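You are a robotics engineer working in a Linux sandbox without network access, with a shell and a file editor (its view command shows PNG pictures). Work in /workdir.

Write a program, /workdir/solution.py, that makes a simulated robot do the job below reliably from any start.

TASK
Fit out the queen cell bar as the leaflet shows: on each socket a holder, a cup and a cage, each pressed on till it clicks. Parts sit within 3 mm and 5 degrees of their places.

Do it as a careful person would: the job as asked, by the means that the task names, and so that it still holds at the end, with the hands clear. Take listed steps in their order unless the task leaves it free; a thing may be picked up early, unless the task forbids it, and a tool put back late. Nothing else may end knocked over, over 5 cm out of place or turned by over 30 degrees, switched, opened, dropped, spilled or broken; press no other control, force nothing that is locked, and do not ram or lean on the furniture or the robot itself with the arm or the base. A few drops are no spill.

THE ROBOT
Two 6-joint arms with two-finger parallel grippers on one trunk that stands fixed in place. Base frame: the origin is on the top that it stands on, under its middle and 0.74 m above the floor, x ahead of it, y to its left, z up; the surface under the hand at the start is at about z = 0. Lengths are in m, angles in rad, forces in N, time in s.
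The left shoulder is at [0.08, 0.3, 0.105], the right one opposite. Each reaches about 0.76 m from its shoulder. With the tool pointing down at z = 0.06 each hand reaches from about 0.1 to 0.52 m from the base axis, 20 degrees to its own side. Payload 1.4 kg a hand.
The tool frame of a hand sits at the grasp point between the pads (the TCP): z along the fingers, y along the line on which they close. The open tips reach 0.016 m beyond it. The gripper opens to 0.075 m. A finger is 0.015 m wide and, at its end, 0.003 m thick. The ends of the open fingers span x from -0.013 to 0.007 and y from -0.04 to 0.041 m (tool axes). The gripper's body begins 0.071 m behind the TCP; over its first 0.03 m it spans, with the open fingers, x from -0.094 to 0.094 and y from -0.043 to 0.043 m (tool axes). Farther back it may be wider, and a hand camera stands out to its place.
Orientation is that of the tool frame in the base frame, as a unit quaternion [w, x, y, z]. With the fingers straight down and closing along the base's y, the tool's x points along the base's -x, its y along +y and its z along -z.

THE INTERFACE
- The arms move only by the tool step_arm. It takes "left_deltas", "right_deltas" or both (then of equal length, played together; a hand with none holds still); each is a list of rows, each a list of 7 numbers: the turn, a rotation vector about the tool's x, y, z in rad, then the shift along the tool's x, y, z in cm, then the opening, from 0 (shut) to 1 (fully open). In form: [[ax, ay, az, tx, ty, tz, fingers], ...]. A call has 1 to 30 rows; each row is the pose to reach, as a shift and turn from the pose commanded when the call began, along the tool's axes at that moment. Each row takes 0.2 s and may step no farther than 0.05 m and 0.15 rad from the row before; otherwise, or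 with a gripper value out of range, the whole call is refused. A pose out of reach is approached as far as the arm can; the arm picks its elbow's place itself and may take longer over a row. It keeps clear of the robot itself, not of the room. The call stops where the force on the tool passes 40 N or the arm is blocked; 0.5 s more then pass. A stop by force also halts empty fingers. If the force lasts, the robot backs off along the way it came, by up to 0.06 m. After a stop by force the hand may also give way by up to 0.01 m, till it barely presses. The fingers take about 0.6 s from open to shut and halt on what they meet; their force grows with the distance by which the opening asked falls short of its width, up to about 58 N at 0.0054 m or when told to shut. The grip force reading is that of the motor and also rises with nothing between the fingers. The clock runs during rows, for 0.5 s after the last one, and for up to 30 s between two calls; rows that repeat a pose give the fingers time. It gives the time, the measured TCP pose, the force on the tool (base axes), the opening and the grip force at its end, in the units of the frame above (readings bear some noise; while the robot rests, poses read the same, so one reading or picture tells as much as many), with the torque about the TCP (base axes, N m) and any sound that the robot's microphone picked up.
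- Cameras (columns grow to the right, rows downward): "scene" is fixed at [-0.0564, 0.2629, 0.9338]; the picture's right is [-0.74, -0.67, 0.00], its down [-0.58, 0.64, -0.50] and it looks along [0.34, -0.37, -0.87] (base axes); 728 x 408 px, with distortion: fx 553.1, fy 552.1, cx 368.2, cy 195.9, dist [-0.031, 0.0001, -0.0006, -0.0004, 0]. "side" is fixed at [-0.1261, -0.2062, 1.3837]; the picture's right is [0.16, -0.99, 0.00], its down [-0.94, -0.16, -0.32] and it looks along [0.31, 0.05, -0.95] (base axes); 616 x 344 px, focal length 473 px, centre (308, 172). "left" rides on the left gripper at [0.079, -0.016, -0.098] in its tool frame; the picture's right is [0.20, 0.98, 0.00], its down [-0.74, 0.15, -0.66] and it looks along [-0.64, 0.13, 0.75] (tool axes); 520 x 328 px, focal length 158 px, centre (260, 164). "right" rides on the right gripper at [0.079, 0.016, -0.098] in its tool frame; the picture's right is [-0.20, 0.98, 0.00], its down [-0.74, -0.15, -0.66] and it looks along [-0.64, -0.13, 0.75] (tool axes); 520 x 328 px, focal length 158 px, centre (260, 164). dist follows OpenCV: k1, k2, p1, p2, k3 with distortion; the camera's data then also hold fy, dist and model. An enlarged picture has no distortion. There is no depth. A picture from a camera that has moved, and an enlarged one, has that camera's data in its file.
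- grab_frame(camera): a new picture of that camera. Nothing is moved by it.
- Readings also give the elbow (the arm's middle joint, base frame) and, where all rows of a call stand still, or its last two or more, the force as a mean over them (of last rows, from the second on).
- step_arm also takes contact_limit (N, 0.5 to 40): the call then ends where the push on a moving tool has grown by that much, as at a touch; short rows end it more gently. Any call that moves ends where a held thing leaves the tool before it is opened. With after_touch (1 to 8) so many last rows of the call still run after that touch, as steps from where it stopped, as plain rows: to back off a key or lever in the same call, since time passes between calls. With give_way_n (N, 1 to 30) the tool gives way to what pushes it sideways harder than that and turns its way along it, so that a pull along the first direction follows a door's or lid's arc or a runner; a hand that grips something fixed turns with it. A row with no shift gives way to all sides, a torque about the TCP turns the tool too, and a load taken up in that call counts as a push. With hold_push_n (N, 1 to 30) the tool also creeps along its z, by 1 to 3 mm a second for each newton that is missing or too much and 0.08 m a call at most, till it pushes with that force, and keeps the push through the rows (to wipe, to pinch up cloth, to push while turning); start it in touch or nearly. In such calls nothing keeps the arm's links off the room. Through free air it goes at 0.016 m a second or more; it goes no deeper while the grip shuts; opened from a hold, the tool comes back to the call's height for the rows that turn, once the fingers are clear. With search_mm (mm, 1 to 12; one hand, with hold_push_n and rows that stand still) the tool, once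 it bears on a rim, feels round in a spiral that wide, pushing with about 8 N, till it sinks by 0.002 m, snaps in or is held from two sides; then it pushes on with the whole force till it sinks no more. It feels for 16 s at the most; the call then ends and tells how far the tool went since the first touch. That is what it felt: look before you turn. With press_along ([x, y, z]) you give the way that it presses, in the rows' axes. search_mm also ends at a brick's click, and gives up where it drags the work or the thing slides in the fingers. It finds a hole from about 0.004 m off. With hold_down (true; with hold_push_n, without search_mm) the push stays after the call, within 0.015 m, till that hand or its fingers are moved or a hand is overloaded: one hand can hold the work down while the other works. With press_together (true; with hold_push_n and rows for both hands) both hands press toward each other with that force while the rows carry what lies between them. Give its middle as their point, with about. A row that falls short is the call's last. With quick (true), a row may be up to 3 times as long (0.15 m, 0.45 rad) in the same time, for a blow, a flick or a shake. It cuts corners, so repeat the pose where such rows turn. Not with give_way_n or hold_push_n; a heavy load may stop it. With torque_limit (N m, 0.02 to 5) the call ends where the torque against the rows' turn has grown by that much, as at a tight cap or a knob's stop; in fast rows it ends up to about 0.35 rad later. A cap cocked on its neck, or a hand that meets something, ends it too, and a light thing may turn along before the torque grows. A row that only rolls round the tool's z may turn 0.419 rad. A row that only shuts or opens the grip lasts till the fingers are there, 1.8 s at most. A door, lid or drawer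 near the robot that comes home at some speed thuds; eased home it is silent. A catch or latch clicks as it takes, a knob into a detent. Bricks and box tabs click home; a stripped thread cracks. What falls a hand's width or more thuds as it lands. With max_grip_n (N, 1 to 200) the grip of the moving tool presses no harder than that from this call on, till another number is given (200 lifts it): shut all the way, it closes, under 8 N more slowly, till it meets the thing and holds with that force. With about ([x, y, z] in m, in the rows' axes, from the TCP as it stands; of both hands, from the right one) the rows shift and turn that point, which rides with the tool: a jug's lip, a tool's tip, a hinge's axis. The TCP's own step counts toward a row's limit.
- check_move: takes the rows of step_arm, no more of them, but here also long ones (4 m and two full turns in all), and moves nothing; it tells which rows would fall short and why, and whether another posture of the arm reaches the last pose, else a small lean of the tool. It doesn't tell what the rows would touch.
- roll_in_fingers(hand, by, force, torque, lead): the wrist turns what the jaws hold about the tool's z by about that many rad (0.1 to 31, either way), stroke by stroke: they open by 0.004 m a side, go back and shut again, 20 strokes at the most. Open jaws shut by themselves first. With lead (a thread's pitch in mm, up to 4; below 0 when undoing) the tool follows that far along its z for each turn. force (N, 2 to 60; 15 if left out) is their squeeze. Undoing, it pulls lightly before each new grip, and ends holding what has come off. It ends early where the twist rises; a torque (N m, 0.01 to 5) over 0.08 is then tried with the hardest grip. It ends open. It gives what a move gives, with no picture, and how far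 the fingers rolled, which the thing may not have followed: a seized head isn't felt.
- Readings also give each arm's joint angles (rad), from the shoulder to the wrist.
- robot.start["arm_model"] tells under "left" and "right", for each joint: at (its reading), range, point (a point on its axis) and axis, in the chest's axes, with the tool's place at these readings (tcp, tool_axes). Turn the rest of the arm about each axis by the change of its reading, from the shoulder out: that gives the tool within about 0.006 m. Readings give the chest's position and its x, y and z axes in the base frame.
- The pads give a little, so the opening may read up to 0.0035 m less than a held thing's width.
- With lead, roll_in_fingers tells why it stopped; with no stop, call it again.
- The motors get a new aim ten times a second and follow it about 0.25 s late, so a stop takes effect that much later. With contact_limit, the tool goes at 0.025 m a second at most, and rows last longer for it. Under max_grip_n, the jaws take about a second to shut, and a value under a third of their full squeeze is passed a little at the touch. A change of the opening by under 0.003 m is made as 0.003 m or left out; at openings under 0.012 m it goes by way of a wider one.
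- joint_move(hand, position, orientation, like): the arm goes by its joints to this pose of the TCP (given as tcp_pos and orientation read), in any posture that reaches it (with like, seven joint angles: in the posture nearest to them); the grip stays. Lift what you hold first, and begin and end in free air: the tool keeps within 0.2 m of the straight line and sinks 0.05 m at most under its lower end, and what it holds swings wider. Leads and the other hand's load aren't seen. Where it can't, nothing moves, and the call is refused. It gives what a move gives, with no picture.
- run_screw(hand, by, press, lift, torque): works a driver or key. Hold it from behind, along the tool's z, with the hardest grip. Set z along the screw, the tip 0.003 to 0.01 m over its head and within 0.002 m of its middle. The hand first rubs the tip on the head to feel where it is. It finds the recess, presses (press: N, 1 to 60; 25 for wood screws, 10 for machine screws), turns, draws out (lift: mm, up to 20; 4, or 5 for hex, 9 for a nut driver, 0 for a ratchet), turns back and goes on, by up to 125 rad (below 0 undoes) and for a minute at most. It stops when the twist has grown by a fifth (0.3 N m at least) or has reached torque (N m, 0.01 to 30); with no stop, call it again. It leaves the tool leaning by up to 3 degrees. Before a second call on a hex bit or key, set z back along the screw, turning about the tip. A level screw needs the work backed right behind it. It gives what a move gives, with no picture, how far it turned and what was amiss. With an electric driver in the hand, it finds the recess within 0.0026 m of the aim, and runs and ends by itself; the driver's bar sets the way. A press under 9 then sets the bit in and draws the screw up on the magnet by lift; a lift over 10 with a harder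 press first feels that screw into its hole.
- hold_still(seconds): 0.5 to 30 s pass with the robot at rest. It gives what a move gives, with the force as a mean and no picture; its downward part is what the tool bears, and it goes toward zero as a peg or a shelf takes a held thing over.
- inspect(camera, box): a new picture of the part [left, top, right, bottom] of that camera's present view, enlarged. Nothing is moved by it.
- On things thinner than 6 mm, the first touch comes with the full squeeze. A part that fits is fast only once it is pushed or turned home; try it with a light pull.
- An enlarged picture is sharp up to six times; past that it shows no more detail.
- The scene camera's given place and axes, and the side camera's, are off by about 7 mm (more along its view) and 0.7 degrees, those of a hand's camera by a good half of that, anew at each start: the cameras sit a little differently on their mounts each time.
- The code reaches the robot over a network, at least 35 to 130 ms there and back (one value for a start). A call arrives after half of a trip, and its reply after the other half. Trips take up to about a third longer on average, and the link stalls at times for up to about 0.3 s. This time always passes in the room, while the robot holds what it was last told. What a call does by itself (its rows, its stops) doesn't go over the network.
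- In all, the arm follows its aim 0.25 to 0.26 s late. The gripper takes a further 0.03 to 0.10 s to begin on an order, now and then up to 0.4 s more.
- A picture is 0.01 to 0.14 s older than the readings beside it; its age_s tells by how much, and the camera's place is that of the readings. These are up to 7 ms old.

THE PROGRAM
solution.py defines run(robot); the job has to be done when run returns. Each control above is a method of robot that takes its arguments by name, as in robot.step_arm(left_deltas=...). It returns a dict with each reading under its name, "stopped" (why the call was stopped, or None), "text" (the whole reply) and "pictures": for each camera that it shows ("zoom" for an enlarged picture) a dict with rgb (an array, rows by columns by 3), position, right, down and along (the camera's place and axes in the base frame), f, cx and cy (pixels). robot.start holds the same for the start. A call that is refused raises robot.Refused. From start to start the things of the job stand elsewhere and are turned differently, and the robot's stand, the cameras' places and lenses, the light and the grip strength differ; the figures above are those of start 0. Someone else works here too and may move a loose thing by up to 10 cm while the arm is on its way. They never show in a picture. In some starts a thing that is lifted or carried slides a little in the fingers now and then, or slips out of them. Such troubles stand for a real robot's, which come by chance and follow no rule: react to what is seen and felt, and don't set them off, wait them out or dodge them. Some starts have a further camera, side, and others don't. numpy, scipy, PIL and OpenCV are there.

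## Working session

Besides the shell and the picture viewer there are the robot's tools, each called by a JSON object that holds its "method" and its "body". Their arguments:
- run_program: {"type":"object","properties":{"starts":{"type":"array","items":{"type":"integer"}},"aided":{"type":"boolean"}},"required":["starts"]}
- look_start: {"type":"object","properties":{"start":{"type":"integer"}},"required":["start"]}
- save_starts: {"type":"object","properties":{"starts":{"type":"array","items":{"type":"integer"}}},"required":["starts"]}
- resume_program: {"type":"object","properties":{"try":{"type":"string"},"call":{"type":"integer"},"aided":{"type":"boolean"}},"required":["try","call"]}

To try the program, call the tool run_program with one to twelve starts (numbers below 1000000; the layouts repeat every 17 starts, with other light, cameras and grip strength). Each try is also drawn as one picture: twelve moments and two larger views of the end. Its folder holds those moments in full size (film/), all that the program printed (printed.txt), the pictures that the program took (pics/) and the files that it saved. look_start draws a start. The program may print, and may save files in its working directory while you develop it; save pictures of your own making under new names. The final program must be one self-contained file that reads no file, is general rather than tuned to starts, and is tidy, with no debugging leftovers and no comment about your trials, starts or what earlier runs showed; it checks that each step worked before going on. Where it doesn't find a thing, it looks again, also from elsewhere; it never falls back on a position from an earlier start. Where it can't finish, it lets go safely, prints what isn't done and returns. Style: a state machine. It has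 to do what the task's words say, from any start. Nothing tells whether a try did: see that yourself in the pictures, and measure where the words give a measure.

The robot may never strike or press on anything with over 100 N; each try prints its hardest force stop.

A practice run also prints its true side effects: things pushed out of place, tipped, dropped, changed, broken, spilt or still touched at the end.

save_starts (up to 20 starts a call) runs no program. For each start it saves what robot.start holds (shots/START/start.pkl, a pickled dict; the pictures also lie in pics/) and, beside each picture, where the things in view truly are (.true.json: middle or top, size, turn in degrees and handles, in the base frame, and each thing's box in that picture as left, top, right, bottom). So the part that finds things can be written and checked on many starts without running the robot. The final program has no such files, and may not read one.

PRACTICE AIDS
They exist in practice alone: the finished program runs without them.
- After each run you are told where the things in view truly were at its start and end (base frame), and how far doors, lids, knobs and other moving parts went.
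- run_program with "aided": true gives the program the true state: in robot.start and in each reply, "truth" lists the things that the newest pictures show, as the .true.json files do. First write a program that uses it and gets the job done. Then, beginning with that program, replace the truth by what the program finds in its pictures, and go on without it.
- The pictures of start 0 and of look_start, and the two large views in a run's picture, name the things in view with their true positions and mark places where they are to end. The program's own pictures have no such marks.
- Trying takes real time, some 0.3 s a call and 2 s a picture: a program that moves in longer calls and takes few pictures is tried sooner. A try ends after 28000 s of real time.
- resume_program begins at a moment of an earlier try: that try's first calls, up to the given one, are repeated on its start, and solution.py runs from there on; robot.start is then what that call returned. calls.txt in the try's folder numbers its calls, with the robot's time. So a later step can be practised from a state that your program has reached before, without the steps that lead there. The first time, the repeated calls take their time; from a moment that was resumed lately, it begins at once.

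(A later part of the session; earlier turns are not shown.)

View /workdir/runs/012_start7/film.png

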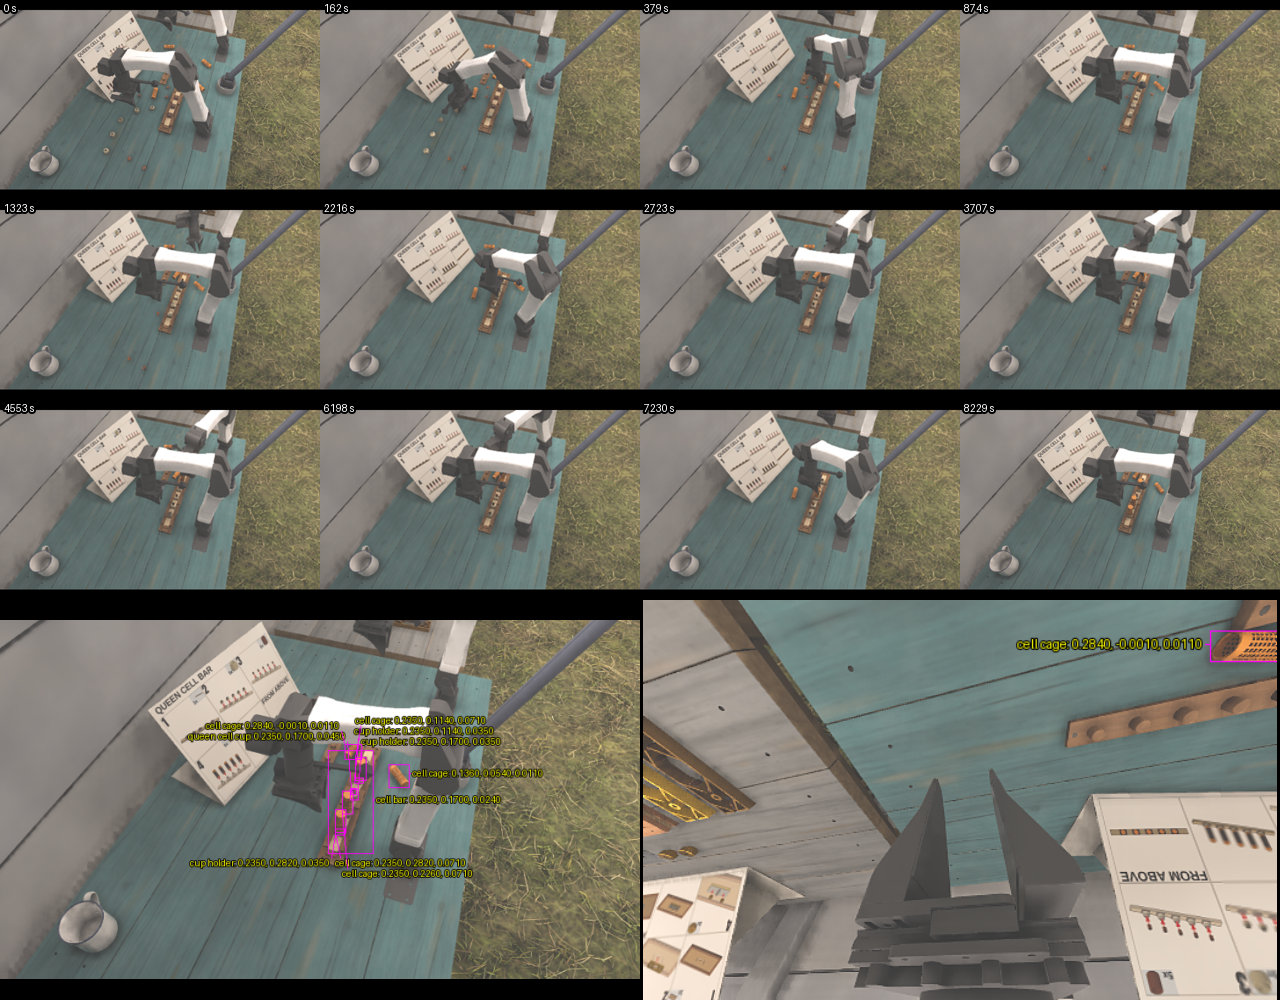

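```bash
cd /workdir; ls; wc -l src/*; cat build.py; cat dev/trace.py
```

```text
build.py
dev
exp
mont.py
pics
runs
shots
solution.py
src
start0
truth.py
v
  214 src/a_geometry.py
  384 src/b_vision.py
  199 src/c_calib.py
  185 src/d_arm.py
  209 src/e_finding.py
  158 src/f_room.py
  224 src/g_planner.py
  408 src/h_job.py
 1981 total
import glob,sys,re
src=''.join(open(f).read() for f in sorted(glob.glob('/workdir/src/*.py')))
args=sys.argv[1:]
if '--final' in args:
    src=''.join(l for l in src.splitlines(True) if not l.rstrip().endswith('# DEV'))
else:
    src+=open('/workdir/dev/trace.py').read()
    for a in args:
        src+=('\nRESUME=%r\n'%a) if a.endswith('.pkl') else open(a).read()
open('/workdir/solution.py','w').write(src)
compile(src,'solution.py','exec')


# ======== dev only
import os, pickle, time, resource, traceback
np.set_printoptions(precision=2, suppress=True, linewidth=220)
DEV = dict(calls=0, truth=None, n=0, offset=np.zeros(3), t0=time.time(), time=0)
def trace(*a): print(*[('%.4f' % x if isinstance(x, float) else x) for x in a], file=open('log.txt', 'a'))
def dev_call(arm, control, reply, heard):
    DEV['calls'] += 1; DEV['time'] = reply.get('time_s', DEV['time'])
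    if reply.get('truth'): DEV['truth'] = reply['truth']; DEV['truth_call'] = DEV['calls']
    if heard or reply.get('stopped'): trace('  *', control, heard, reply.get('stopped'))
def dev_truth(kind, near):
    T = [t for t in DEV['truth'] or [] if t['name'].endswith(kind.name)]
    if not T: return None
    t = min(T, key=lambda t: np.linalg.norm(np.array(t['centre']) - DEV['offset'] - near))
    return np.array(t['centre']), t['tilt']
def dev_tr(kind, near):
    t = dev_truth(kind, near)
    return '' if t is None else 'TRUE-est %s tilt %d' % ((t[0] - DEV['offset'] - near) * 1e3, t[1])
def dev_state(job, state):
    trace('[%s] call %d t %.0f cpu %.0f mem %.0f filled %s' % (state.__name__, DEV['calls'], DEV['time'], time.process_time(), resource.getrusage(0).ru_maxrss / 1e3, job.room.filled))
    if state.__name__ in ('choose', 'carry'):
        os.makedirs('ck', exist_ok=True)
        pickle.dump((state.__name__, dev_pack(job), DEV), open('ck/%d.pkl' % DEV['calls'], 'wb'))
def dev_part(p): return p and (p.kind.name, p.centre, p.axis, p.evidence)
def dev_pack(job):
    arms = [{k: (v.__dict__ if k == 'chain' else v) for k, v in a.__dict__.items() if k not in ('robot', 'lens')} for a in job.arms]
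    return dict(arms=arms, arm=job.arms.index(job.arm), bar=job.bar and (job.bar.centre, job.bar.axes), free=None if job.free is None else np.packbits(job.free >= 0.5),
                loose=[dev_part(p) for p in job.room.loose], filled=job.room.filled, held=dev_part(job.held), misses=job.misses,
                shunned=[(job.arms.index(a), q) for a, q in job.shunned], searched=job.searched, visits=job.visits)
def dev_unpack(job, d):
    KN = {k.name: k for k in KINDS}
    for a, x in zip(job.arms, d['arms']):
        x = dict(x); a.chain.__dict__.update(x.pop('chain')); a.__dict__.update(x)
    job.arm = job.arms[d['arm']]
    class B: centre, axes = d['bar']
    job.bar = B; job.free = np.unpackbits(d['free']).reshape(Plan.SHAPE).astype(np.float32)
    job.room.loose = [Part(KN[p[0]], *p[1:]) for p in d['loose']]; job.room.filled = d['filled'].copy()
    job.held = d['held'] and Part(KN[d['held'][0]], *d['held'][1:]); job.misses = d['misses']
    job.shunned = [(job.arms[i], q) for i, q in d['shunned']]; job.searched = d['searched']; job.visits = d['visits']
    job.room.chart(job.free, job.bar)
def dev_view(v): return dict(pixels=cv2.imencode('.png', v.pixels)[1], white=v.white, f=v.f, centre=v.centre, q=v.q, lag=v.lag, gap=v.gap, side='right' if v.chain.given_mount[0][1] > 0 else 'left')
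def dev_save(name, job, views):
    pickle.dump((dev_pack(job), [dev_view(v) for v in views]), open('%s%d.pkl' % (name, DEV['calls']), 'wb'))
def dev_survey(job):
    r = job.arm.robot.inspect(camera='scene', box=[0, 0, 728, 408]); DEV['calls'] += 1
    DEV['truth'] = r.get('truth')
    if DEV['truth'] and not DEV['offset'].any():
        for _ in range(2): DEV['offset'] = DEV['offset'] + np.median([dev_truth(p.kind, p.centre)[0] - DEV['offset'] - p.centre for p in job.room.loose], 0) * [1, 1, 0]
    c = job.bar.centre + DEV['offset']
    DEV['bar'] = np.array([np.rint((c[0] - .135) / .05) * .05 + .135, np.rint((c[1] + .23) / .05) * .05 - .23, .024])
    trace('bar', job.bar.centre * 1e3, 'offset', DEV['offset'] * 1e3, 'true', DEV['bar'] * 1e3, Counter(p.kind.name for p in job.room.loose))
    for p in job.room.loose: trace('   ', p.kind.name, p.centre * 1e3, p.axis, 'ev %.2f' % p.evidence, dev_tr(p.kind, p.centre))
def dev_desc(st):
    x = st.R[:, 0]; y = st.R[:, 1]; b = np.cross(UP, y)
    return '%s p%s b%.0f t%.0f l%.0f g%.0f c%.1f s%s' % (st.arm.side[0], np.rint(st.p * 1e3), np.degrees(np.arctan2(b[1], b[0])) % 360, -np.degrees(np.arcsin(x[2])), np.degrees(np.arcsin(y[2])), st.gap * 1e3, st.cost, st.socket)
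def dev_plan(job, part): trace('  PLAN', part.kind.name, part.centre * 1e3, part.axis, dev_desc(job.stance))
def dev_pic(job, tag, view, shape, centre, axes, blockers=(), extra=None):
    DEV['n'] += 1; os.makedirs('dbg', exist_ok=True)
    name = shape and (shape.name if not isinstance(shape, Bar) else int(np.argmin(np.abs(Bar.SOCKETS - shape.origin))))
    d = dev_view(view); d.pop('pixels'); d['call'] = DEV['shot'].get(id(view), DEV['calls'])
    pickle.dump(dict(tag=tag, view=d, shape=name, centre=centre, axes=axes, blockers=[dev_part(b) for b in blockers], extra=extra, truth=DEV['truth'], offset=DEV['offset']), open('dbg/%04d.pkl' % DEV['n'], 'wb'))
    cv2.imwrite('dbg/%04d.png' % DEV['n'], view.pixels[:, :, ::-1])
    return '#%d' % DEV['n']
DEV['shot'] = {}
def dev_fit(job, tag, view, fit, blockers=()):
    n = dev_pic(job, tag, view, fit.shape, fit.centre, fit.axes, blockers)
    if tag == 'site': return trace('  site', n, 'sup %.2f n %d' % (fit.support, fit.count), fit.centre * 1e3, np.degrees(rotvec(fit.axes @ job.room.bar_axes.T)))
    c, a = view.tool.T @ (fit.centre - view.tcp), view.tool.T @ fit.axis
    trace('  ' + tag, n, 'sup %.2f n %d' % (fit.support, fit.count), fit.centre * 1e3, 'tool', c * 1e3, 'gamma %.1f side %.1f' % (np.degrees(np.arctan2(a[0], -a[2])), np.degrees(a[1])), 'gap %.1f' % (view.gap * 1e3), dev_tr(fit.shape, fit.centre))
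def dev_seen(job, view, part, seen):
    p = seen or part
    n = dev_pic(job, 'seen' if seen else 'UNSEEN', view, p.kind, p.centre, frame_of(p.axis), extra=dev_part(part))
    face = end_face(view, p.kind, p.centre, p.axis)
    trace('  seen' if seen else '  UNSEEN', n, p.centre * 1e3, 'moved', (p.centre - part.centre) * 1e3, 'turned %.0f' % np.degrees(angle_between(p.axis, part.axis)), 'ev %.2f was %.2f' % (p.evidence, part.evidence), 'face', np.array(face), dev_tr(p.kind, p.centre))
def dev_miss(job, tag, miss, kind=None):
    kind = kind or job.held.kind
    seat = DEV['bar'] + job.room.bar_axes[:, 0].round() * Bar.SOCKETS[job.stance.socket] + UP * (kind.seat - Bar.TOP)
    t = dev_truth(kind, seat - DEV['offset'])
    est = ''
    if job.held:
        h = job.held.in_room(*job.arm.pose()); est = 'centre %s tilt %.1f' % ((h.centre - job.seat(kind) - UP * kind.length / 2) * 1e3, np.degrees(angle_between(h.axis, job.site[1][:, 2])))
    trace('  >' + tag, kind.name, 'miss', miss * 1e3, est, 'cam', job.arm.pose()[1][:2, 0], '' if t is None else 'TRUE %s tilt %d' % ((t[0] - seat) * 1e3, t[1]))
def dev_look(job, tag):
    held, site = job.held, job.site
    fit = job.measure_held(0.003); job.measure_site(0.002, fit.views)
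    dev_miss(job, tag, job.arm.locate(job.held.ends[0]) - job.seat(held.kind))
    job.held, job.site = held, site
RESUME = None
def run(robot):
    job = Job(robot)
    try:
        if RESUME:
            name, d, dev = pickle.load(open(RESUME, 'rb')); DEV.update(dev); dev_unpack(job, d)
            job.survey = getattr(job, name)
        job.work()
    except Exception:
        trace(traceback.format_exc()); raise
    trace('END', job.room.filled, dict(job.visits), 'calls', DEV['calls'], 'real %.0f' % (time.time() - DEV['t0']))
    print('END', job.room.filled, dict(job.visits))
```

```bash
cd /workdir; cat src/a_geometry.py src/b_vision.py
```

```text
import copy
from collections import Counter
from functools import cached_property

import cv2
import numpy as np
from scipy import ndimage
from scipy.spatial.transform import Rotation

UP = np.array([0.0, 0.0, 1.0])
TOOL_DOWN = np.diag([-1.0, 1.0, -1.0])
RANDOM = np.random.default_rng(1)


# ---------------------------------------------------------------- geometry

def unit(v):
    v = np.asarray(v, float)
    return v / (np.linalg.norm(v, axis=-1, keepdims=True) + 1e-12)


def skew(v):
    return np.array([[0, -v[2], v[1]], [v[2], 0, -v[0]], [-v[1], v[0], 0]], float)


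def rot(v):
    """Rotation matrix of a rotation vector."""
    return cv2.Rodrigues(np.asarray(v, float))[0]


def rotvec(R):
    return Rotation.from_matrix(R).as_rotvec()


def heading(angle):
    return np.stack([np.cos(angle), np.sin(angle), 0.0 * angle], -1)


def wrapped(angle):
    return (angle + np.pi) % (2 * np.pi) - np.pi


def angle_between(a, b):
    return float(np.arccos(np.clip(np.dot(unit(a), unit(b)), -1, 1)))


def turn_onto(a, b):
    """The shortest rotation that takes direction a to direction b."""
    return rot(unit(np.cross(a, b)) * angle_between(a, b))


def frame_of(axis):
    """Axes (columns) with z along axis, and x as nearly upward as it can be."""
    x = UP if abs(axis[2]) < 0.95 else np.array([1.0, 0.0, 0.0])
    x = unit(x - axis * (x @ axis))
    return np.column_stack([x, np.cross(axis, x), axis])


def spun(angle, axis):
    """Rotations by an array of angles about axis 0 (x), 1 (y) or 2 (z)."""
    angle = np.asarray(angle, float)
    R = np.zeros(angle.shape + (3, 3))
    i, j = (axis + 1) % 3, (axis + 2) % 3
    R[..., axis, axis] = 1
    R[..., i, i] = R[..., j, j] = np.cos(angle)
    R[..., j, i] = np.sin(angle)
    R[..., i, j] = -R[..., j, i]
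    return R


def applied(R, v):
    return (R @ np.asarray(v)[..., None])[..., 0]


def tool_axes(bearing, tilt):
    """A downward tool whose camera lies toward bearing; a positive tilt lowers the camera."""
    return spun(np.asarray(bearing) - np.pi, 2) @ spun(-np.asarray(tilt), 1) @ TOOL_DOWN


class Chain:
    """One arm's kinematics, and the model of where it truly is at given readings.

    The arm turns about the vertical, pitches at shoulder, elbow and wrist, then leans and rolls
    the tool. Its links are complex numbers (outward + i * upward) in the plane of the arm.
    Joint angles and poses may come as stacks.
    """

    JOINTS = [0, 1, 3, 4, 5, 6]
    GIVE = np.radians([0.0, 0.06, 0.1, 0.35, 0.45, 0.0])     # rad per N m of gravity load
    PLAY = np.radians([0.09, 0.04, 0.04, 0.08, 0.08, 0.06])  # half the backlash
    # Errors: joint offsets, shift of the base, turn of the camera about the fingertips, give.
    SPREAD = np.r_[0.015, 0.03, 0.04, 0.04, 0.04, 0.04, [0.012] * 3, [0.007] * 3,
                   1e-6, 0.0007, 0.001, 0.003, 0.003, 1e-6]

    def __init__(self, model, chest, picture):
        at, axes = np.array(model["at"])[self.JOINTS], np.array(model["axis"])[self.JOINTS]
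        points, tcp = np.array(model["point"])[self.JOINTS] + chest, np.array(model["tcp"]) + chest
        self.low, self.high = np.array(model["range"])[self.JOINTS].T
        self.low[2] = 0.45                   # the elbow stays bent
        self.base = points[0] * [1, 1, 0]
        self.sign = np.sign(axes[0, 2])      # the left arm is the right one's mirror image
        wrist = points[5] + axes[5] * (axes[5] @ (points[4] - points[5]))
        corners = np.vstack([points[1:4], wrist]) - self.base
        corners = corners @ heading(self.sign * at[0]) + 1j * corners[:, 2]
        self.shoulder, self.links = corners[0], np.diff(corners) * np.exp(1j * np.cumsum(at[1:4]))
        self.offset = np.zeros(3)
        tool = self.frames(at)[1]
        self.offset = tool.T @ (tcp - wrist)
        self.errors = np.zeros(len(self.SPREAD))
        place, camera = camera_of(picture)
        self.given_mount = (tool.T @ (place - tcp), tool.T @ camera)
        self.mount_shift = np.zeros(3)

    def frames(self, q):
        """TCP, tool axes, and the place and axis of each joint."""
        pitches = np.cumsum(q[..., 1:4], -1)
        corners = self.shoulder + np.cumsum(self.links * np.exp(-1j * pitches), -1)
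        corners = np.concatenate([0 * corners[..., :1], 0 * corners[..., :1] + self.shoulder,
                                  corners, corners[..., 2:]], -1)
        places = self.base + heading(self.sign * q[..., :1]) * corners.real[..., None] + UP * corners.imag[..., None]
        pitched = spun(self.sign * q[..., 0], 2) @ spun(pitches[..., 2] - np.pi, 1)
        R = pitched @ spun(self.sign * (np.pi / 2 - q[..., 4]), 0) @ spun(-self.sign * q[..., 5], 2) @ TOOL_DOWN
        across = pitched[..., 1]
        axes = np.stack([0 * across + self.sign * UP, across, across, across,
                         -self.sign * pitched[..., 0], self.sign * R[..., 2]], -2)
        return places[..., 5, :] + R @ self.offset, R, places, axes

    def solve(self, p, R):
        """Joint angles that give a pose; NaN where it is too far."""
        wrist = p - R @ self.offset - self.base
        turn = np.arctan2(wrist[..., 1], wrist[..., 0])
        M = spun(-turn, 2) @ R @ TOOL_DOWN
        pitch = np.arctan2(M[..., 0, 2], M[..., 2, 2]) + np.pi
        upper, fore, hand = self.links
        span = (np.hypot(wrist[..., 0], wrist[..., 1]) + 1j * wrist[..., 2]
                - self.shoulder - hand * np.exp(-1j * pitch))
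        cosine = (np.abs(span) ** 2 - abs(upper) ** 2 - abs(fore) ** 2) / (2 * abs(upper * fore))
        elbow = np.arccos(np.where(np.abs(cosine) <= 1, cosine, np.nan)) + np.angle(fore / upper)
        shoulder = np.angle((upper + fore * np.exp(-1j * elbow)) * np.conj(span))
        return np.stack([self.sign * turn, shoulder, elbow, wrapped(pitch - shoulder - elbow),
                         np.pi / 2 + self.sign * np.arcsin(np.clip(M[..., 1, 2], -1, 1)),
                         -self.sign * np.arctan2(M[..., 1, 0], M[..., 1, 1])], -1)

    def slack(self, q):
        """How far the nearest joint is from its stop; -1 for a pose out of reach."""
        return np.nan_to_num(np.minimum(q - self.low, self.high - q).min(-1), nan=-1.0)

    def jacobian(self, q, point):
        """Motion and turn of a point of the room, carried by the tool, for each joint."""
        _, _, places, axes = self.frames(q + self.bias(q))
        return np.vstack([np.cross(axes, point - self.errors[6:9] - places).T, axes.T])

    def gravity_load(self, q):
        _, R, P, axes = self.frames(q)
        masses = [(1, 1.4, (P[..., 1, :] + P[..., 2, :]) / 2), (2, 1.0, (P[..., 2, :] + P[..., 3, :]) / 2),
                  (3, 0.8, P[..., 4, :]), (5, 0.7, P[..., 5, :] + 0.075 * R[..., 2])]
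        load = np.zeros(q.shape)
        for last, mass, centre in masses:
            arm = centre[..., None, :] - P
            load -= 9.8 * mass * (np.arange(6) <= last) * (axes[..., 0] * arm[..., 1] - axes[..., 1] * arm[..., 0])
        return load

    def bias(self, q, lag=0.0):
        """True joint angles less the readings; lag is the way each joint last moved."""
        return self.errors[:6] + (self.GIVE + self.errors[12:]) * self.gravity_load(q) - self.PLAY * lag

    def true_frames(self, q, lag=0.0):
        p, R, places, axes = self.frames(q + self.bias(q, lag))
        return p + self.errors[6:9], R, places + self.errors[6:9], axes

    def pose(self, q, lag=0.0):
        return self.true_frames(q, lag)[:2]

    def readings_for(self, p, R):
        """The readings at which the tool truly has this pose."""
        true = self.solve(p - self.errors[6:9], R)
        return true - self.bias(true - self.errors[:6])

    def mount(self):
        """The camera's place and axes in the tool frame."""
        turn = rot(self.errors[9:12])
        return TIP + turn @ (self.given_mount[0] + self.mount_shift - TIP), turn @ self.given_mount[1]

    def readings_of(self, picture, near):
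        """The joint readings behind a picture's camera data, which has more digits."""
        place, axes = camera_of(picture)
        R = axes @ self.given_mount[1].T
        q = self.solve(place - R @ self.given_mount[0], R)
        return q if np.abs(q - near).max() < 0.02 else near


def camera_of(picture):
    axes = np.column_stack([picture["right"], picture["down"], picture["along"]])
    return np.array(picture["position"], float), Rotation.from_matrix(axes).as_matrix()


# The gripper, in the tool frame. The pads meet in the plane y = 0.
TIP = np.array([0.007, 0.0, 0.016])


def finger_back(z):
    return np.interp(z, [-0.064, -0.053, -0.026, 0.0165], [-0.097, -0.07, -0.046, -0.005])


def finger_thickness(z):
    return np.interp(z, [-0.064, -0.036, -0.0103, 0.015], [0.025, 0.018, 0.00765, 0.00326])


def in_fingers(points, gap, margin):
    """Which points (tool frame) lie in the fingers or in the body behind them."""
    x, y, z = points[..., 0], np.abs(points[..., 1]), points[..., 2]
    finger = ((z < 0.0165 + margin) & (x > finger_back(z) - 1.4 * margin) & (y > gap / 2 - margin)
              & (y < gap / 2 + finger_thickness(z) + margin))
    return (x < 0.007 + margin) & (z > -0.2) & (finger | ((z < -0.06) & (y < 0.05)))


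# ---------------------------------------------------------------- pictures

class View:
    """A white-balanced picture of a hand camera, with the state of the arm that took it."""

    def __init__(self, picture, white, chain, q, lag, gap):
        self.pixels, self.white = picture["rgb"], white
        self.f, self.centre = float(picture["f"]), np.array([picture["cx"], picture["cy"]]) - 0.5
        self.size = np.array(self.pixels.shape[1::-1])
        self.chain, self.q, self.lag, self.gap = chain, q, lag, gap
        self.layers = {}
        self.update()

    def update(self):
        self.tcp, self.tool = self.chain.pose(self.q, self.lag)
        place, axes = self.chain.mount()
        self.place, self.axes = self.tcp + self.tool @ place, self.tool @ axes

    def around(self, point, margin=0.055):
        """The part of this view that lies within margin (m) of a point."""
        uv, depth = self.project(point)
        pad = 1.3 * margin * self.f / depth
        low = np.clip(uv - pad, 0, self.size - 8).astype(int)
        high = np.clip(uv + pad, low + 8, self.size).astype(int)
        part = copy.copy(self)
        part.pixels, part.layers = self.pixels[low[1]:high[1], low[0]:high[0]], {}
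        part.centre, part.size = self.centre - low, high - low
        return part

    def project(self, points):
        local = (points - self.place) @ self.axes
        depth = np.maximum(local[..., 2], 1e-4)
        return local[..., :2] / depth[..., None] * self.f + self.centre, depth

    def rays(self, uv):
        xy = (np.asarray(uv, float) - self.centre) / self.f
        return np.concatenate([xy, np.ones_like(xy[..., :1])], -1) @ self.axes.T

    def on_plane(self, uv, z):
        ray = self.rays(uv)
        return self.place + ray * ((z - self.place[2]) / np.minimum(ray[..., 2:], -1e-6))

    def inside(self, uv, margin=2):
        return np.all((uv > margin) & (uv < self.size - 1 - margin), axis=-1)

    def hidden_by_hand(self, points, margin=0.0007):
        """Which points the gripper covers, or has just beside them in the picture."""
        eye, local = self.tool.T @ (self.place - self.tcp), (points - self.tcp) @ self.tool
        rays = unit(local - eye)
        reach = (np.arange(0.007 + margin - 1e-5, -0.05, -0.0015) - eye[0]) / np.minimum(rays[:, :1], -1e-3)
        return in_fingers(eye + rays[:, None] * reach[..., None], self.gap, margin).any(1)

    def layer(self, name):
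        if name not in self.layers:
            if name == "rgb":
                image = cv2.GaussianBlur(self.pixels.astype(np.float32), (0, 0), 0.8) / self.white
            else:
                image = LAYERS[name](self.layer("rgb"))
            self.layers[name] = image.astype(np.float32)
        return self.layers[name]

    def sample(self, image, uv, outside=0):
        uv = uv.astype(np.float32)
        flat = uv.reshape(len(uv), -1, 2)
        values = cv2.remap(image, flat[..., 0], flat[..., 1], cv2.INTER_LINEAR, borderValue=outside)
        return values.reshape(uv.shape[:-1] + image.shape[2:])


def chroma(rgb):
    """Log red/green and log blue/green: what colour is left once the light is taken out."""
    logs = np.log(rgb + 1.0)
    return logs[..., 0] - logs[..., 1], logs[..., 2] - logs[..., 1]


def ramp(value, zero, one):
    return np.clip((value - zero) / (one - zero), 0, 1)


def is_table(rgb):
    return ramp(chroma(rgb)[0], -0.05, -0.11)


def is_cup(rgb):
    u, v = chroma(rgb)
    return ramp(u, 0.19, 0.29) * ramp(u + 0.9 * v, 0.07, 0.13)


def is_cage(rgb):
    u, v = chroma(rgb)
    return ramp(v, -0.28, -0.38) * ramp(u, -0.06, -0.02)


def is_cream(rgb):
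    u, v = chroma(rgb)
    return (ramp(u, -0.07, -0.02) * ramp(u, 0.17, 0.12) * ramp(v, -0.38, -0.3)
            * np.maximum(ramp(v, -0.03, -0.07) * ramp(rgb[..., 1], 95, 125), ramp(rgb[..., 1], 225, 245)))


def is_wood(rgb):
    u, v = chroma(rgb)
    return ramp(u, 0.08, 0.14) * ramp(v, -0.36, -0.3) * ramp(rgb[..., 1], 200, 170) * (1 - is_cup(rgb))


def not_grey(rgb):
    u, v = chroma(rgb)
    return 80 * ramp(np.hypot(u, v), 0.03, 0.2) + 0.7 * np.clip(rgb[..., 1], 60, 190)


LAYERS = {
    "table": is_table, "cup": is_cup, "cage": is_cage, "holder": is_cream, "wood": is_wood,
    "red": lambda rgb: 1.5 * (rgb[..., 0] - rgb[..., 1]),
    "orange": lambda rgb: rgb[..., 0] - rgb[..., 2],
    "bright": lambda rgb: 0.6 * rgb[..., 0] + 0.4 * rgb[..., 1],
    "dark grey": lambda rgb: -not_grey(rgb),
}


# ---------------------------------------------------------------- shapes
# A shape's edges(eye) gives, in its own frame, points on the edges that are seen from eye,
# the direction of the edge at each, and the way across it in which the shape's layer falls.

class Round:
    """A thing that is round about its axis, which points upward when it is fitted (mm).

    seat is the height of its middle over the table when it is fitted.
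    """

    def __init__(self, name, layer, contrast, profile, bore, seat):
        self.name, self.layer, self.contrast = name, layer, contrast
        self.profile = np.array(profile) / 1000      # (height over the middle, radius)
        self.bore, self.seat = bore / 1000, seat / 1000
        self.length, self.radius = np.ptp(self.profile[:, 0]), self.profile[:, 1].max()

    def lowest(self, axis):
        """How far the part reaches below its middle."""
        rise = np.abs(axis[..., 2])
        return rise * self.length / 2 + np.sqrt(np.maximum(1 - rise ** 2, 0)) * self.radius

    def in_outline(self, local, eye):
        """Which lines of sight through these points (own frame) meet the part."""
        ray = local - eye
        flat = np.maximum((ray[:, :2] ** 2).sum(1), 1e-12)
        rise = np.where(np.abs(ray[:, 2]) < 1e-9, 1e-9, ray[:, 2])
        nearest = -(ray[:, :2] @ eye[:2]) / flat
        hit = np.zeros(len(local), bool)
        for (h0, r0), (h1, r1) in zip(self.profile, self.profile[1:]):
            ends = (h0 - eye[2]) / rise, (h1 - eye[2]) / rise
            for t in (np.clip(nearest, np.minimum(*ends), np.maximum(*ends)), *ends):
                p = eye + ray * t[:, None]
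                hit |= np.hypot(p[:, 0], p[:, 1]) < np.interp(p[:, 2], [h0, h1], [r0, r1])
        return hit

    def edges(self, eye):
        ring = heading(np.arange(0, 2 * np.pi, np.pi / 28))
        around = np.cross(UP, ring)
        rows = []
        for height, radius in self.profile:
            rim = ring * radius + UP * height
            across = unit(np.cross(around, rim - eye))
            rows += [np.hstack([rim, around, across]), np.hstack([rim, around, -across])]
        bearing, distance = np.arctan2(eye[1], eye[0]), np.hypot(eye[0], eye[1])
        for (h0, r0), (h1, r1) in zip(self.profile, self.profile[1:]):
            if r0 == r1 and distance > r0:
                heights = np.linspace(h0 + 0.0008, h1 - 0.0008, int(np.sqrt((h1 - h0) * 12000)))
                for sign in (1, -1):
                    out = heading(bearing + sign * np.arccos(r0 / distance))
                    rows.append([np.r_[out * r0 + UP * h, UP, out] for h in heights])
        rows = np.vstack(rows)
        rows = rows[~self.in_outline(rows[:, :3] + rows[:, 6:] * 0.00008, eye)
                    & self.in_outline(rows[:, :3] - rows[:, 6:] * 0.0003, eye)]
        if self is HOLDER and eye[2] > 0.5 * distance:
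            height, radius = self.profile[-1]
            outer = np.hstack([ring * radius + UP * height, around, ring])
            rows = np.vstack([rows, np.hstack([ring * self.bore + UP * height, around, -ring]),
                              outer[self.in_outline(outer[:, :3] + ring * 0.0006, eye)]])
        return rows


class Kind(Round):
    """A kind of part, and how it is handled (mm, degrees, N).

    tips: height of the fingertips over the table when it stands, and when it lies.
    offsets: how far from its middle a lying one may be taken.
    least_tilt, most_lean: limits of the tool's tilt, and of its own lean, when it is stood up.
    entry: how far over its seat it meets what it goes onto.
    """

    def __init__(self, *shape, tips, offsets, least_tilt, most_lean, entry, squeeze):
        super().__init__(*shape)
        self.tips, self.offsets, self.entry = np.array(tips) / 1000, np.array(offsets) / 1000, entry / 1000
        self.least_tilt, self.most_lean, self.squeeze = np.radians(least_tilt), np.radians(most_lean), squeeze


STUD = Round("stud", "bright", 25, [(-3.75, 8.15), (2.9, 8.15), (3.75, 7.4)], 0.0, 30.25)
HOLDER = Kind("holder", "bright", 25, [(-8, 11.8), (2.8, 11.8), (2.801, 9.2), (8, 9.2)], 6.1, 35.0,
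              tips=(2.2, 3.0), offsets=(2,), least_tilt=-38, most_lean=15, entry=7.0, squeeze=45)
CUP = Kind("cup", "red", 40, [(-7.2, 4.85), (-6.2, 5.9), (7.2, 5.9)], 4.5, 45.0,
           tips=(7.5, 0.7), offsets=(3.5,), least_tilt=-38, most_lean=15, entry=5.2, squeeze=25)
CAGE = Kind("cage", "orange", 50, [(-33, 11.45), (31.5, 11.45), (33, 9.5)], 9.7, 70.8,
            tips=(48.0, 4.5), offsets=(8, 22, -22), least_tilt=-52, most_lean=5, entry=5.2, squeeze=35)
KINDS = (HOLDER, CUP, CAGE)


class Bar:
    """The pale wood that shows between the dark socket plates.

    Its frame has x along the bar and its origin on the wood under the given socket.
    """

    name, layer, contrast = "bar", "bright", 55
    PITCH, HALF_LENGTH, HALF_WIDTH, PLATE = 0.056, 0.168, 0.0118, 0.015
    TOP, PLATE_HEIGHT = 0.024, 0.0024
    CRADLE = np.array([0.2, 0.03])       # half its length and width
    SOCKETS = (np.arange(5) - 2) * PITCH

    def __init__(self, socket=2):
        self.origin = self.SOCKETS[socket]

    def edges(self, eye):
        rows, width = [], np.linspace(-0.01, 0.01, 12)
        for sign in (-1, 1):
            for x in self.SOCKETS + sign * self.PLATE - self.origin:
                z = self.PLATE_HEIGHT if (x - eye[0]) * sign > 0 else 0.0
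                rows += [(x, y, z, 0, 1, 0, -sign, 0, 0) for y in width]
            for gap in (np.arange(6) - 2.5) * self.PITCH - self.origin:
                rows += [(gap + x, sign * self.HALF_WIDTH, 0, 1, 0, 0, 0, sign, 0) for x in width]
            rows += [(sign * self.HALF_LENGTH - self.origin, y, 0, 0, 1, 0, sign, 0, 0) for y in width]
        return np.array(rows, float)


class Fingers:
    """The outer outline of the fingers at one opening (tool frame)."""

    name, layer, contrast = "fingers", "dark grey", 40

    def __init__(self, gap):
        self.gap = gap

    def edges(self, eye):
        rows = []
        for sign in (-1, 1):
            for z in np.arange(0.014, -0.028, -0.0015):
                flare = 0.17 if z > -0.0103 else 0.4
                rows.append((0.0065, sign * (self.gap / 2 + finger_thickness(z)), z, 0, sign * flare, -1, 0, sign, 0))
            rows += [(0.0065, sign * (self.gap / 2 + y), 0.0162, 0, 1, 0, 0, 0, 1)
                     for y in np.linspace(0.0008, 0.002, 8)]
        return np.array(rows, float)


# ---------------------------------------------------------------- fitting a shape to its edges

def visible_edges(view, shape, centre, axes, blockers=()):
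    """Edge points that show in a view: in the room, in the picture, and their normals there."""
    rows = shape.edges(axes.T @ (view.place - centre))
    points, along, across = centre + rows[:, :3] @ axes.T, rows[:, 3:6] @ axes.T, rows[:, 6:] @ axes.T
    uv, depth = view.project(points)
    keep = view.inside(uv) & (depth > 0.02)
    if keep.any() and not isinstance(shape, Fingers):
        keep[keep] = ~view.hidden_by_hand(points[keep])
    for part in blockers:
        frame, sight = frame_of(part.axis), points - view.place
        near = np.linalg.norm(np.cross(unit(sight), part.centre - view.place), axis=1) < part.kind.length + 0.005
        for shift in (-0.0008, 0.0008) if (keep & near).any() else ():
            keep &= ~part.kind.in_outline((points + across * shift - part.centre) @ frame,
                                          (view.place - part.centre) @ frame)
    points, along, across, uv = points[keep], along[keep], across[keep], uv[keep]
    normals = unit(view.project(points + along * 1e-4)[0] - uv)[:, ::-1] * [1, -1]
    normals *= np.sign(((view.project(points + across * 1e-4)[0] - uv) * normals).sum(1))[:, None]
    return points, uv, normals


def edge_image(view, shape, scale):
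    """The layer that a shape's edges show in; a cage's mesh is filled in."""
    if shape is not CAGE:
        return view.layer(shape.layer)
    size = 2 * int(0.0019 * scale + 0.5) + 1
    key = ("filled", size)
    if key not in view.layers:
        disc = cv2.getStructuringElement(cv2.MORPH_ELLIPSE, (size, size))
        view.layers[key] = cv2.morphologyEx(view.layer(shape.layer), cv2.MORPH_CLOSE, disc)
    return view.layers[key]


def best_match(view, shape, poses, reach, blockers=(), frame=np.eye(3)):
    """Try each pose at every shift within reach (m, along the axes of frame).

    Gives (score, centre, axes) of the one with the most contrast across its edges.
    """
    reach = np.broadcast_to(reach, 3)
    scale = view.f / view.project(poses[0][0])[1]
    step = max(0.0005, 1.2 / scale, reach.max() / 10)
    counts = np.rint(reach / step).astype(int)
    grid = np.mgrid[tuple(slice(-n, n + 1) for n in counts)].reshape(3, -1).T
    shifts = grid * step @ frame.T
    seen = np.ascontiguousarray((shifts @ view.axes).T, np.float32)
    cost = 0.05 * ((grid / np.maximum(counts, 1)) ** 2).sum(1)
    image = cv2.GaussianBlur(edge_image(view, shape, scale), (0, 0), 0.3 * step * scale) / shape.contrast
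    best = (-1.0, *poses[0])
    for centre, axes in poses:
        points, _, normals = visible_edges(view, shape, centre, axes, blockers)
        if len(points) < 12:
            continue
        few = np.linspace(0, len(points) - 1, min(len(points), 90)).astype(int)
        x, y, z = ((points[few] - view.place) @ view.axes).T.astype(np.float32)[..., None] + seen[:, None]
        zoom = view.f / np.maximum(z, 0.01)
        u, v = x * zoom + float(view.centre[0]), y * zoom + float(view.centre[1])
        du, dv = (normals[few] * max(scale * step, 1.5)).T.astype(np.float32)[..., None]
        inner, outer = (cv2.remap(image, u + k * du, v + k * dv, cv2.INTER_LINEAR, borderValue=np.nan) for k in (-1, 1))
        scores = np.nansum(np.tanh(inner - outer), 0) / (len(few) + 7) - cost
        k = scores.argmax()
        if scores[k] > best[0]:
            best = (float(scores[k]), centre + shifts[k], axes)
    return best


def edge_offsets(view, image, uv, normals, reach):
    """How far along each normal the image falls most steeply, and by how much it falls there."""
    steps = np.arange(-np.ceil(reach) - 4, np.ceil(reach) + 4.1, 0.5)
    lines = uv[:, None] + normals[:, None] * steps[None, :, None]
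    sideways = normals[:, None, ::-1] * [1, -1]
    profiles = sum(view.sample(image, np.clip(lines + sideways * k, 0, view.size - 1)) for k in (-1, 0, 1)) / 3
    fall = -ndimage.gaussian_filter1d(profiles, 1.6, axis=1, order=1, mode="nearest") * 8
    peaks = (fall[:, 1:-1] >= fall[:, :-2]) & (fall[:, 1:-1] > fall[:, 2:]) & (np.abs(steps[1:-1]) <= reach)
    merit = np.where(peaks, np.sqrt(np.maximum(fall[:, 1:-1], 0)) * np.exp(-(steps[1:-1] / reach) ** 2), 0)
    k, i = merit.argmax(1) + 1, np.arange(len(uv))
    a, b, c = fall[i, k - 1], fall[i, k], fall[i, k + 1]
    fraction = np.clip(0.5 * (a - c) / np.minimum(a - 2 * b + c, -1e-6), -1, 1)
    return steps[k] + 0.5 * fraction, np.where(merit.max(1) > 0, b, 0)


def belief(shift, turn, frame=np.eye(3)):
    """Information matrix of a pose from its spreads along and about a frame's axes."""
    info = np.zeros((6, 6))
    info[:3, :3] = frame @ np.diag(np.broadcast_to(shift, 3) ** -2.0) @ frame.T
    info[3:, 3:] = frame @ np.diag(np.broadcast_to(turn, 3) ** -2.0) @ frame.T
    return info


class Fit:
    """A pose refined on the edges in one or more views.

    support is the share of the visible edge points that lie on an edge in the picture.
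    """

    def __init__(self, views, shape, centre, axes, info, blockers=(), expected=None, reach=0.0015):
        expected = centre if expected is None else expected
        self.views, self.shape, self.centre, self.axes = views, shape, centre, axes
        self.support, self.count, self.info = 0.0, 0, info
        for span in (reach, 0.7 * reach, 0.0008, 0.0006, 0.0005):
            terms = [term for term in (self.measure(view, span, blockers) for view in views) if term]
            if not terms:
                self.support = 0.0
                return
            J, miss, weight, tolerance = (np.concatenate(column) for column in zip(*terms))
            moved = np.r_[self.centre - expected, rotvec(self.axes @ axes.T)]
            step = np.zeros(6)
            for loose in (3.0, 1.5, 1.0, 1.0):
                w = weight / (1 + ((miss - J @ step) / (loose * tolerance)) ** 2) ** 2
                self.info = info + (J.T * w) @ J
                step = np.linalg.solve(self.info, (J.T * w) @ miss - info @ moved)
            self.centre, self.axes = self.centre + step[:3], rot(step[3:]) @ self.axes
        self.count = len(miss)
        self.support = float(np.mean((weight > 0) & (np.abs(miss - J @ step) < tolerance)))

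    @property
    def axis(self):
        return self.axes[:, 2]

    def measure(self, view, span, blockers):
        points, uv, normals = visible_edges(view, self.shape, self.centre, self.axes, blockers)
        if len(points) < 10:
            return None
        depth = view.project(points)[1]
        scale = view.f / np.median(depth)
        image = edge_image(view, self.shape, scale)
        miss, fall = edge_offsets(view, image, uv, normals, max(2.0, span * scale))
        slant = (normals * (uv - view.centre)).sum(1) / view.f
        by_shift = np.column_stack([normals, -slant]) @ view.axes.T * (view.f / depth)[:, None]
        J = np.hstack([by_shift, np.cross(points - self.centre, by_shift)])
        noise = np.hypot(0.4, 0.00008 * scale)
        weight = (fall > 7) * ramp(fall, 0, 25) * min(1.0, 30 / len(points)) / noise ** 2
        return J, miss, weight, np.full(len(miss), 2.2 * noise)
```

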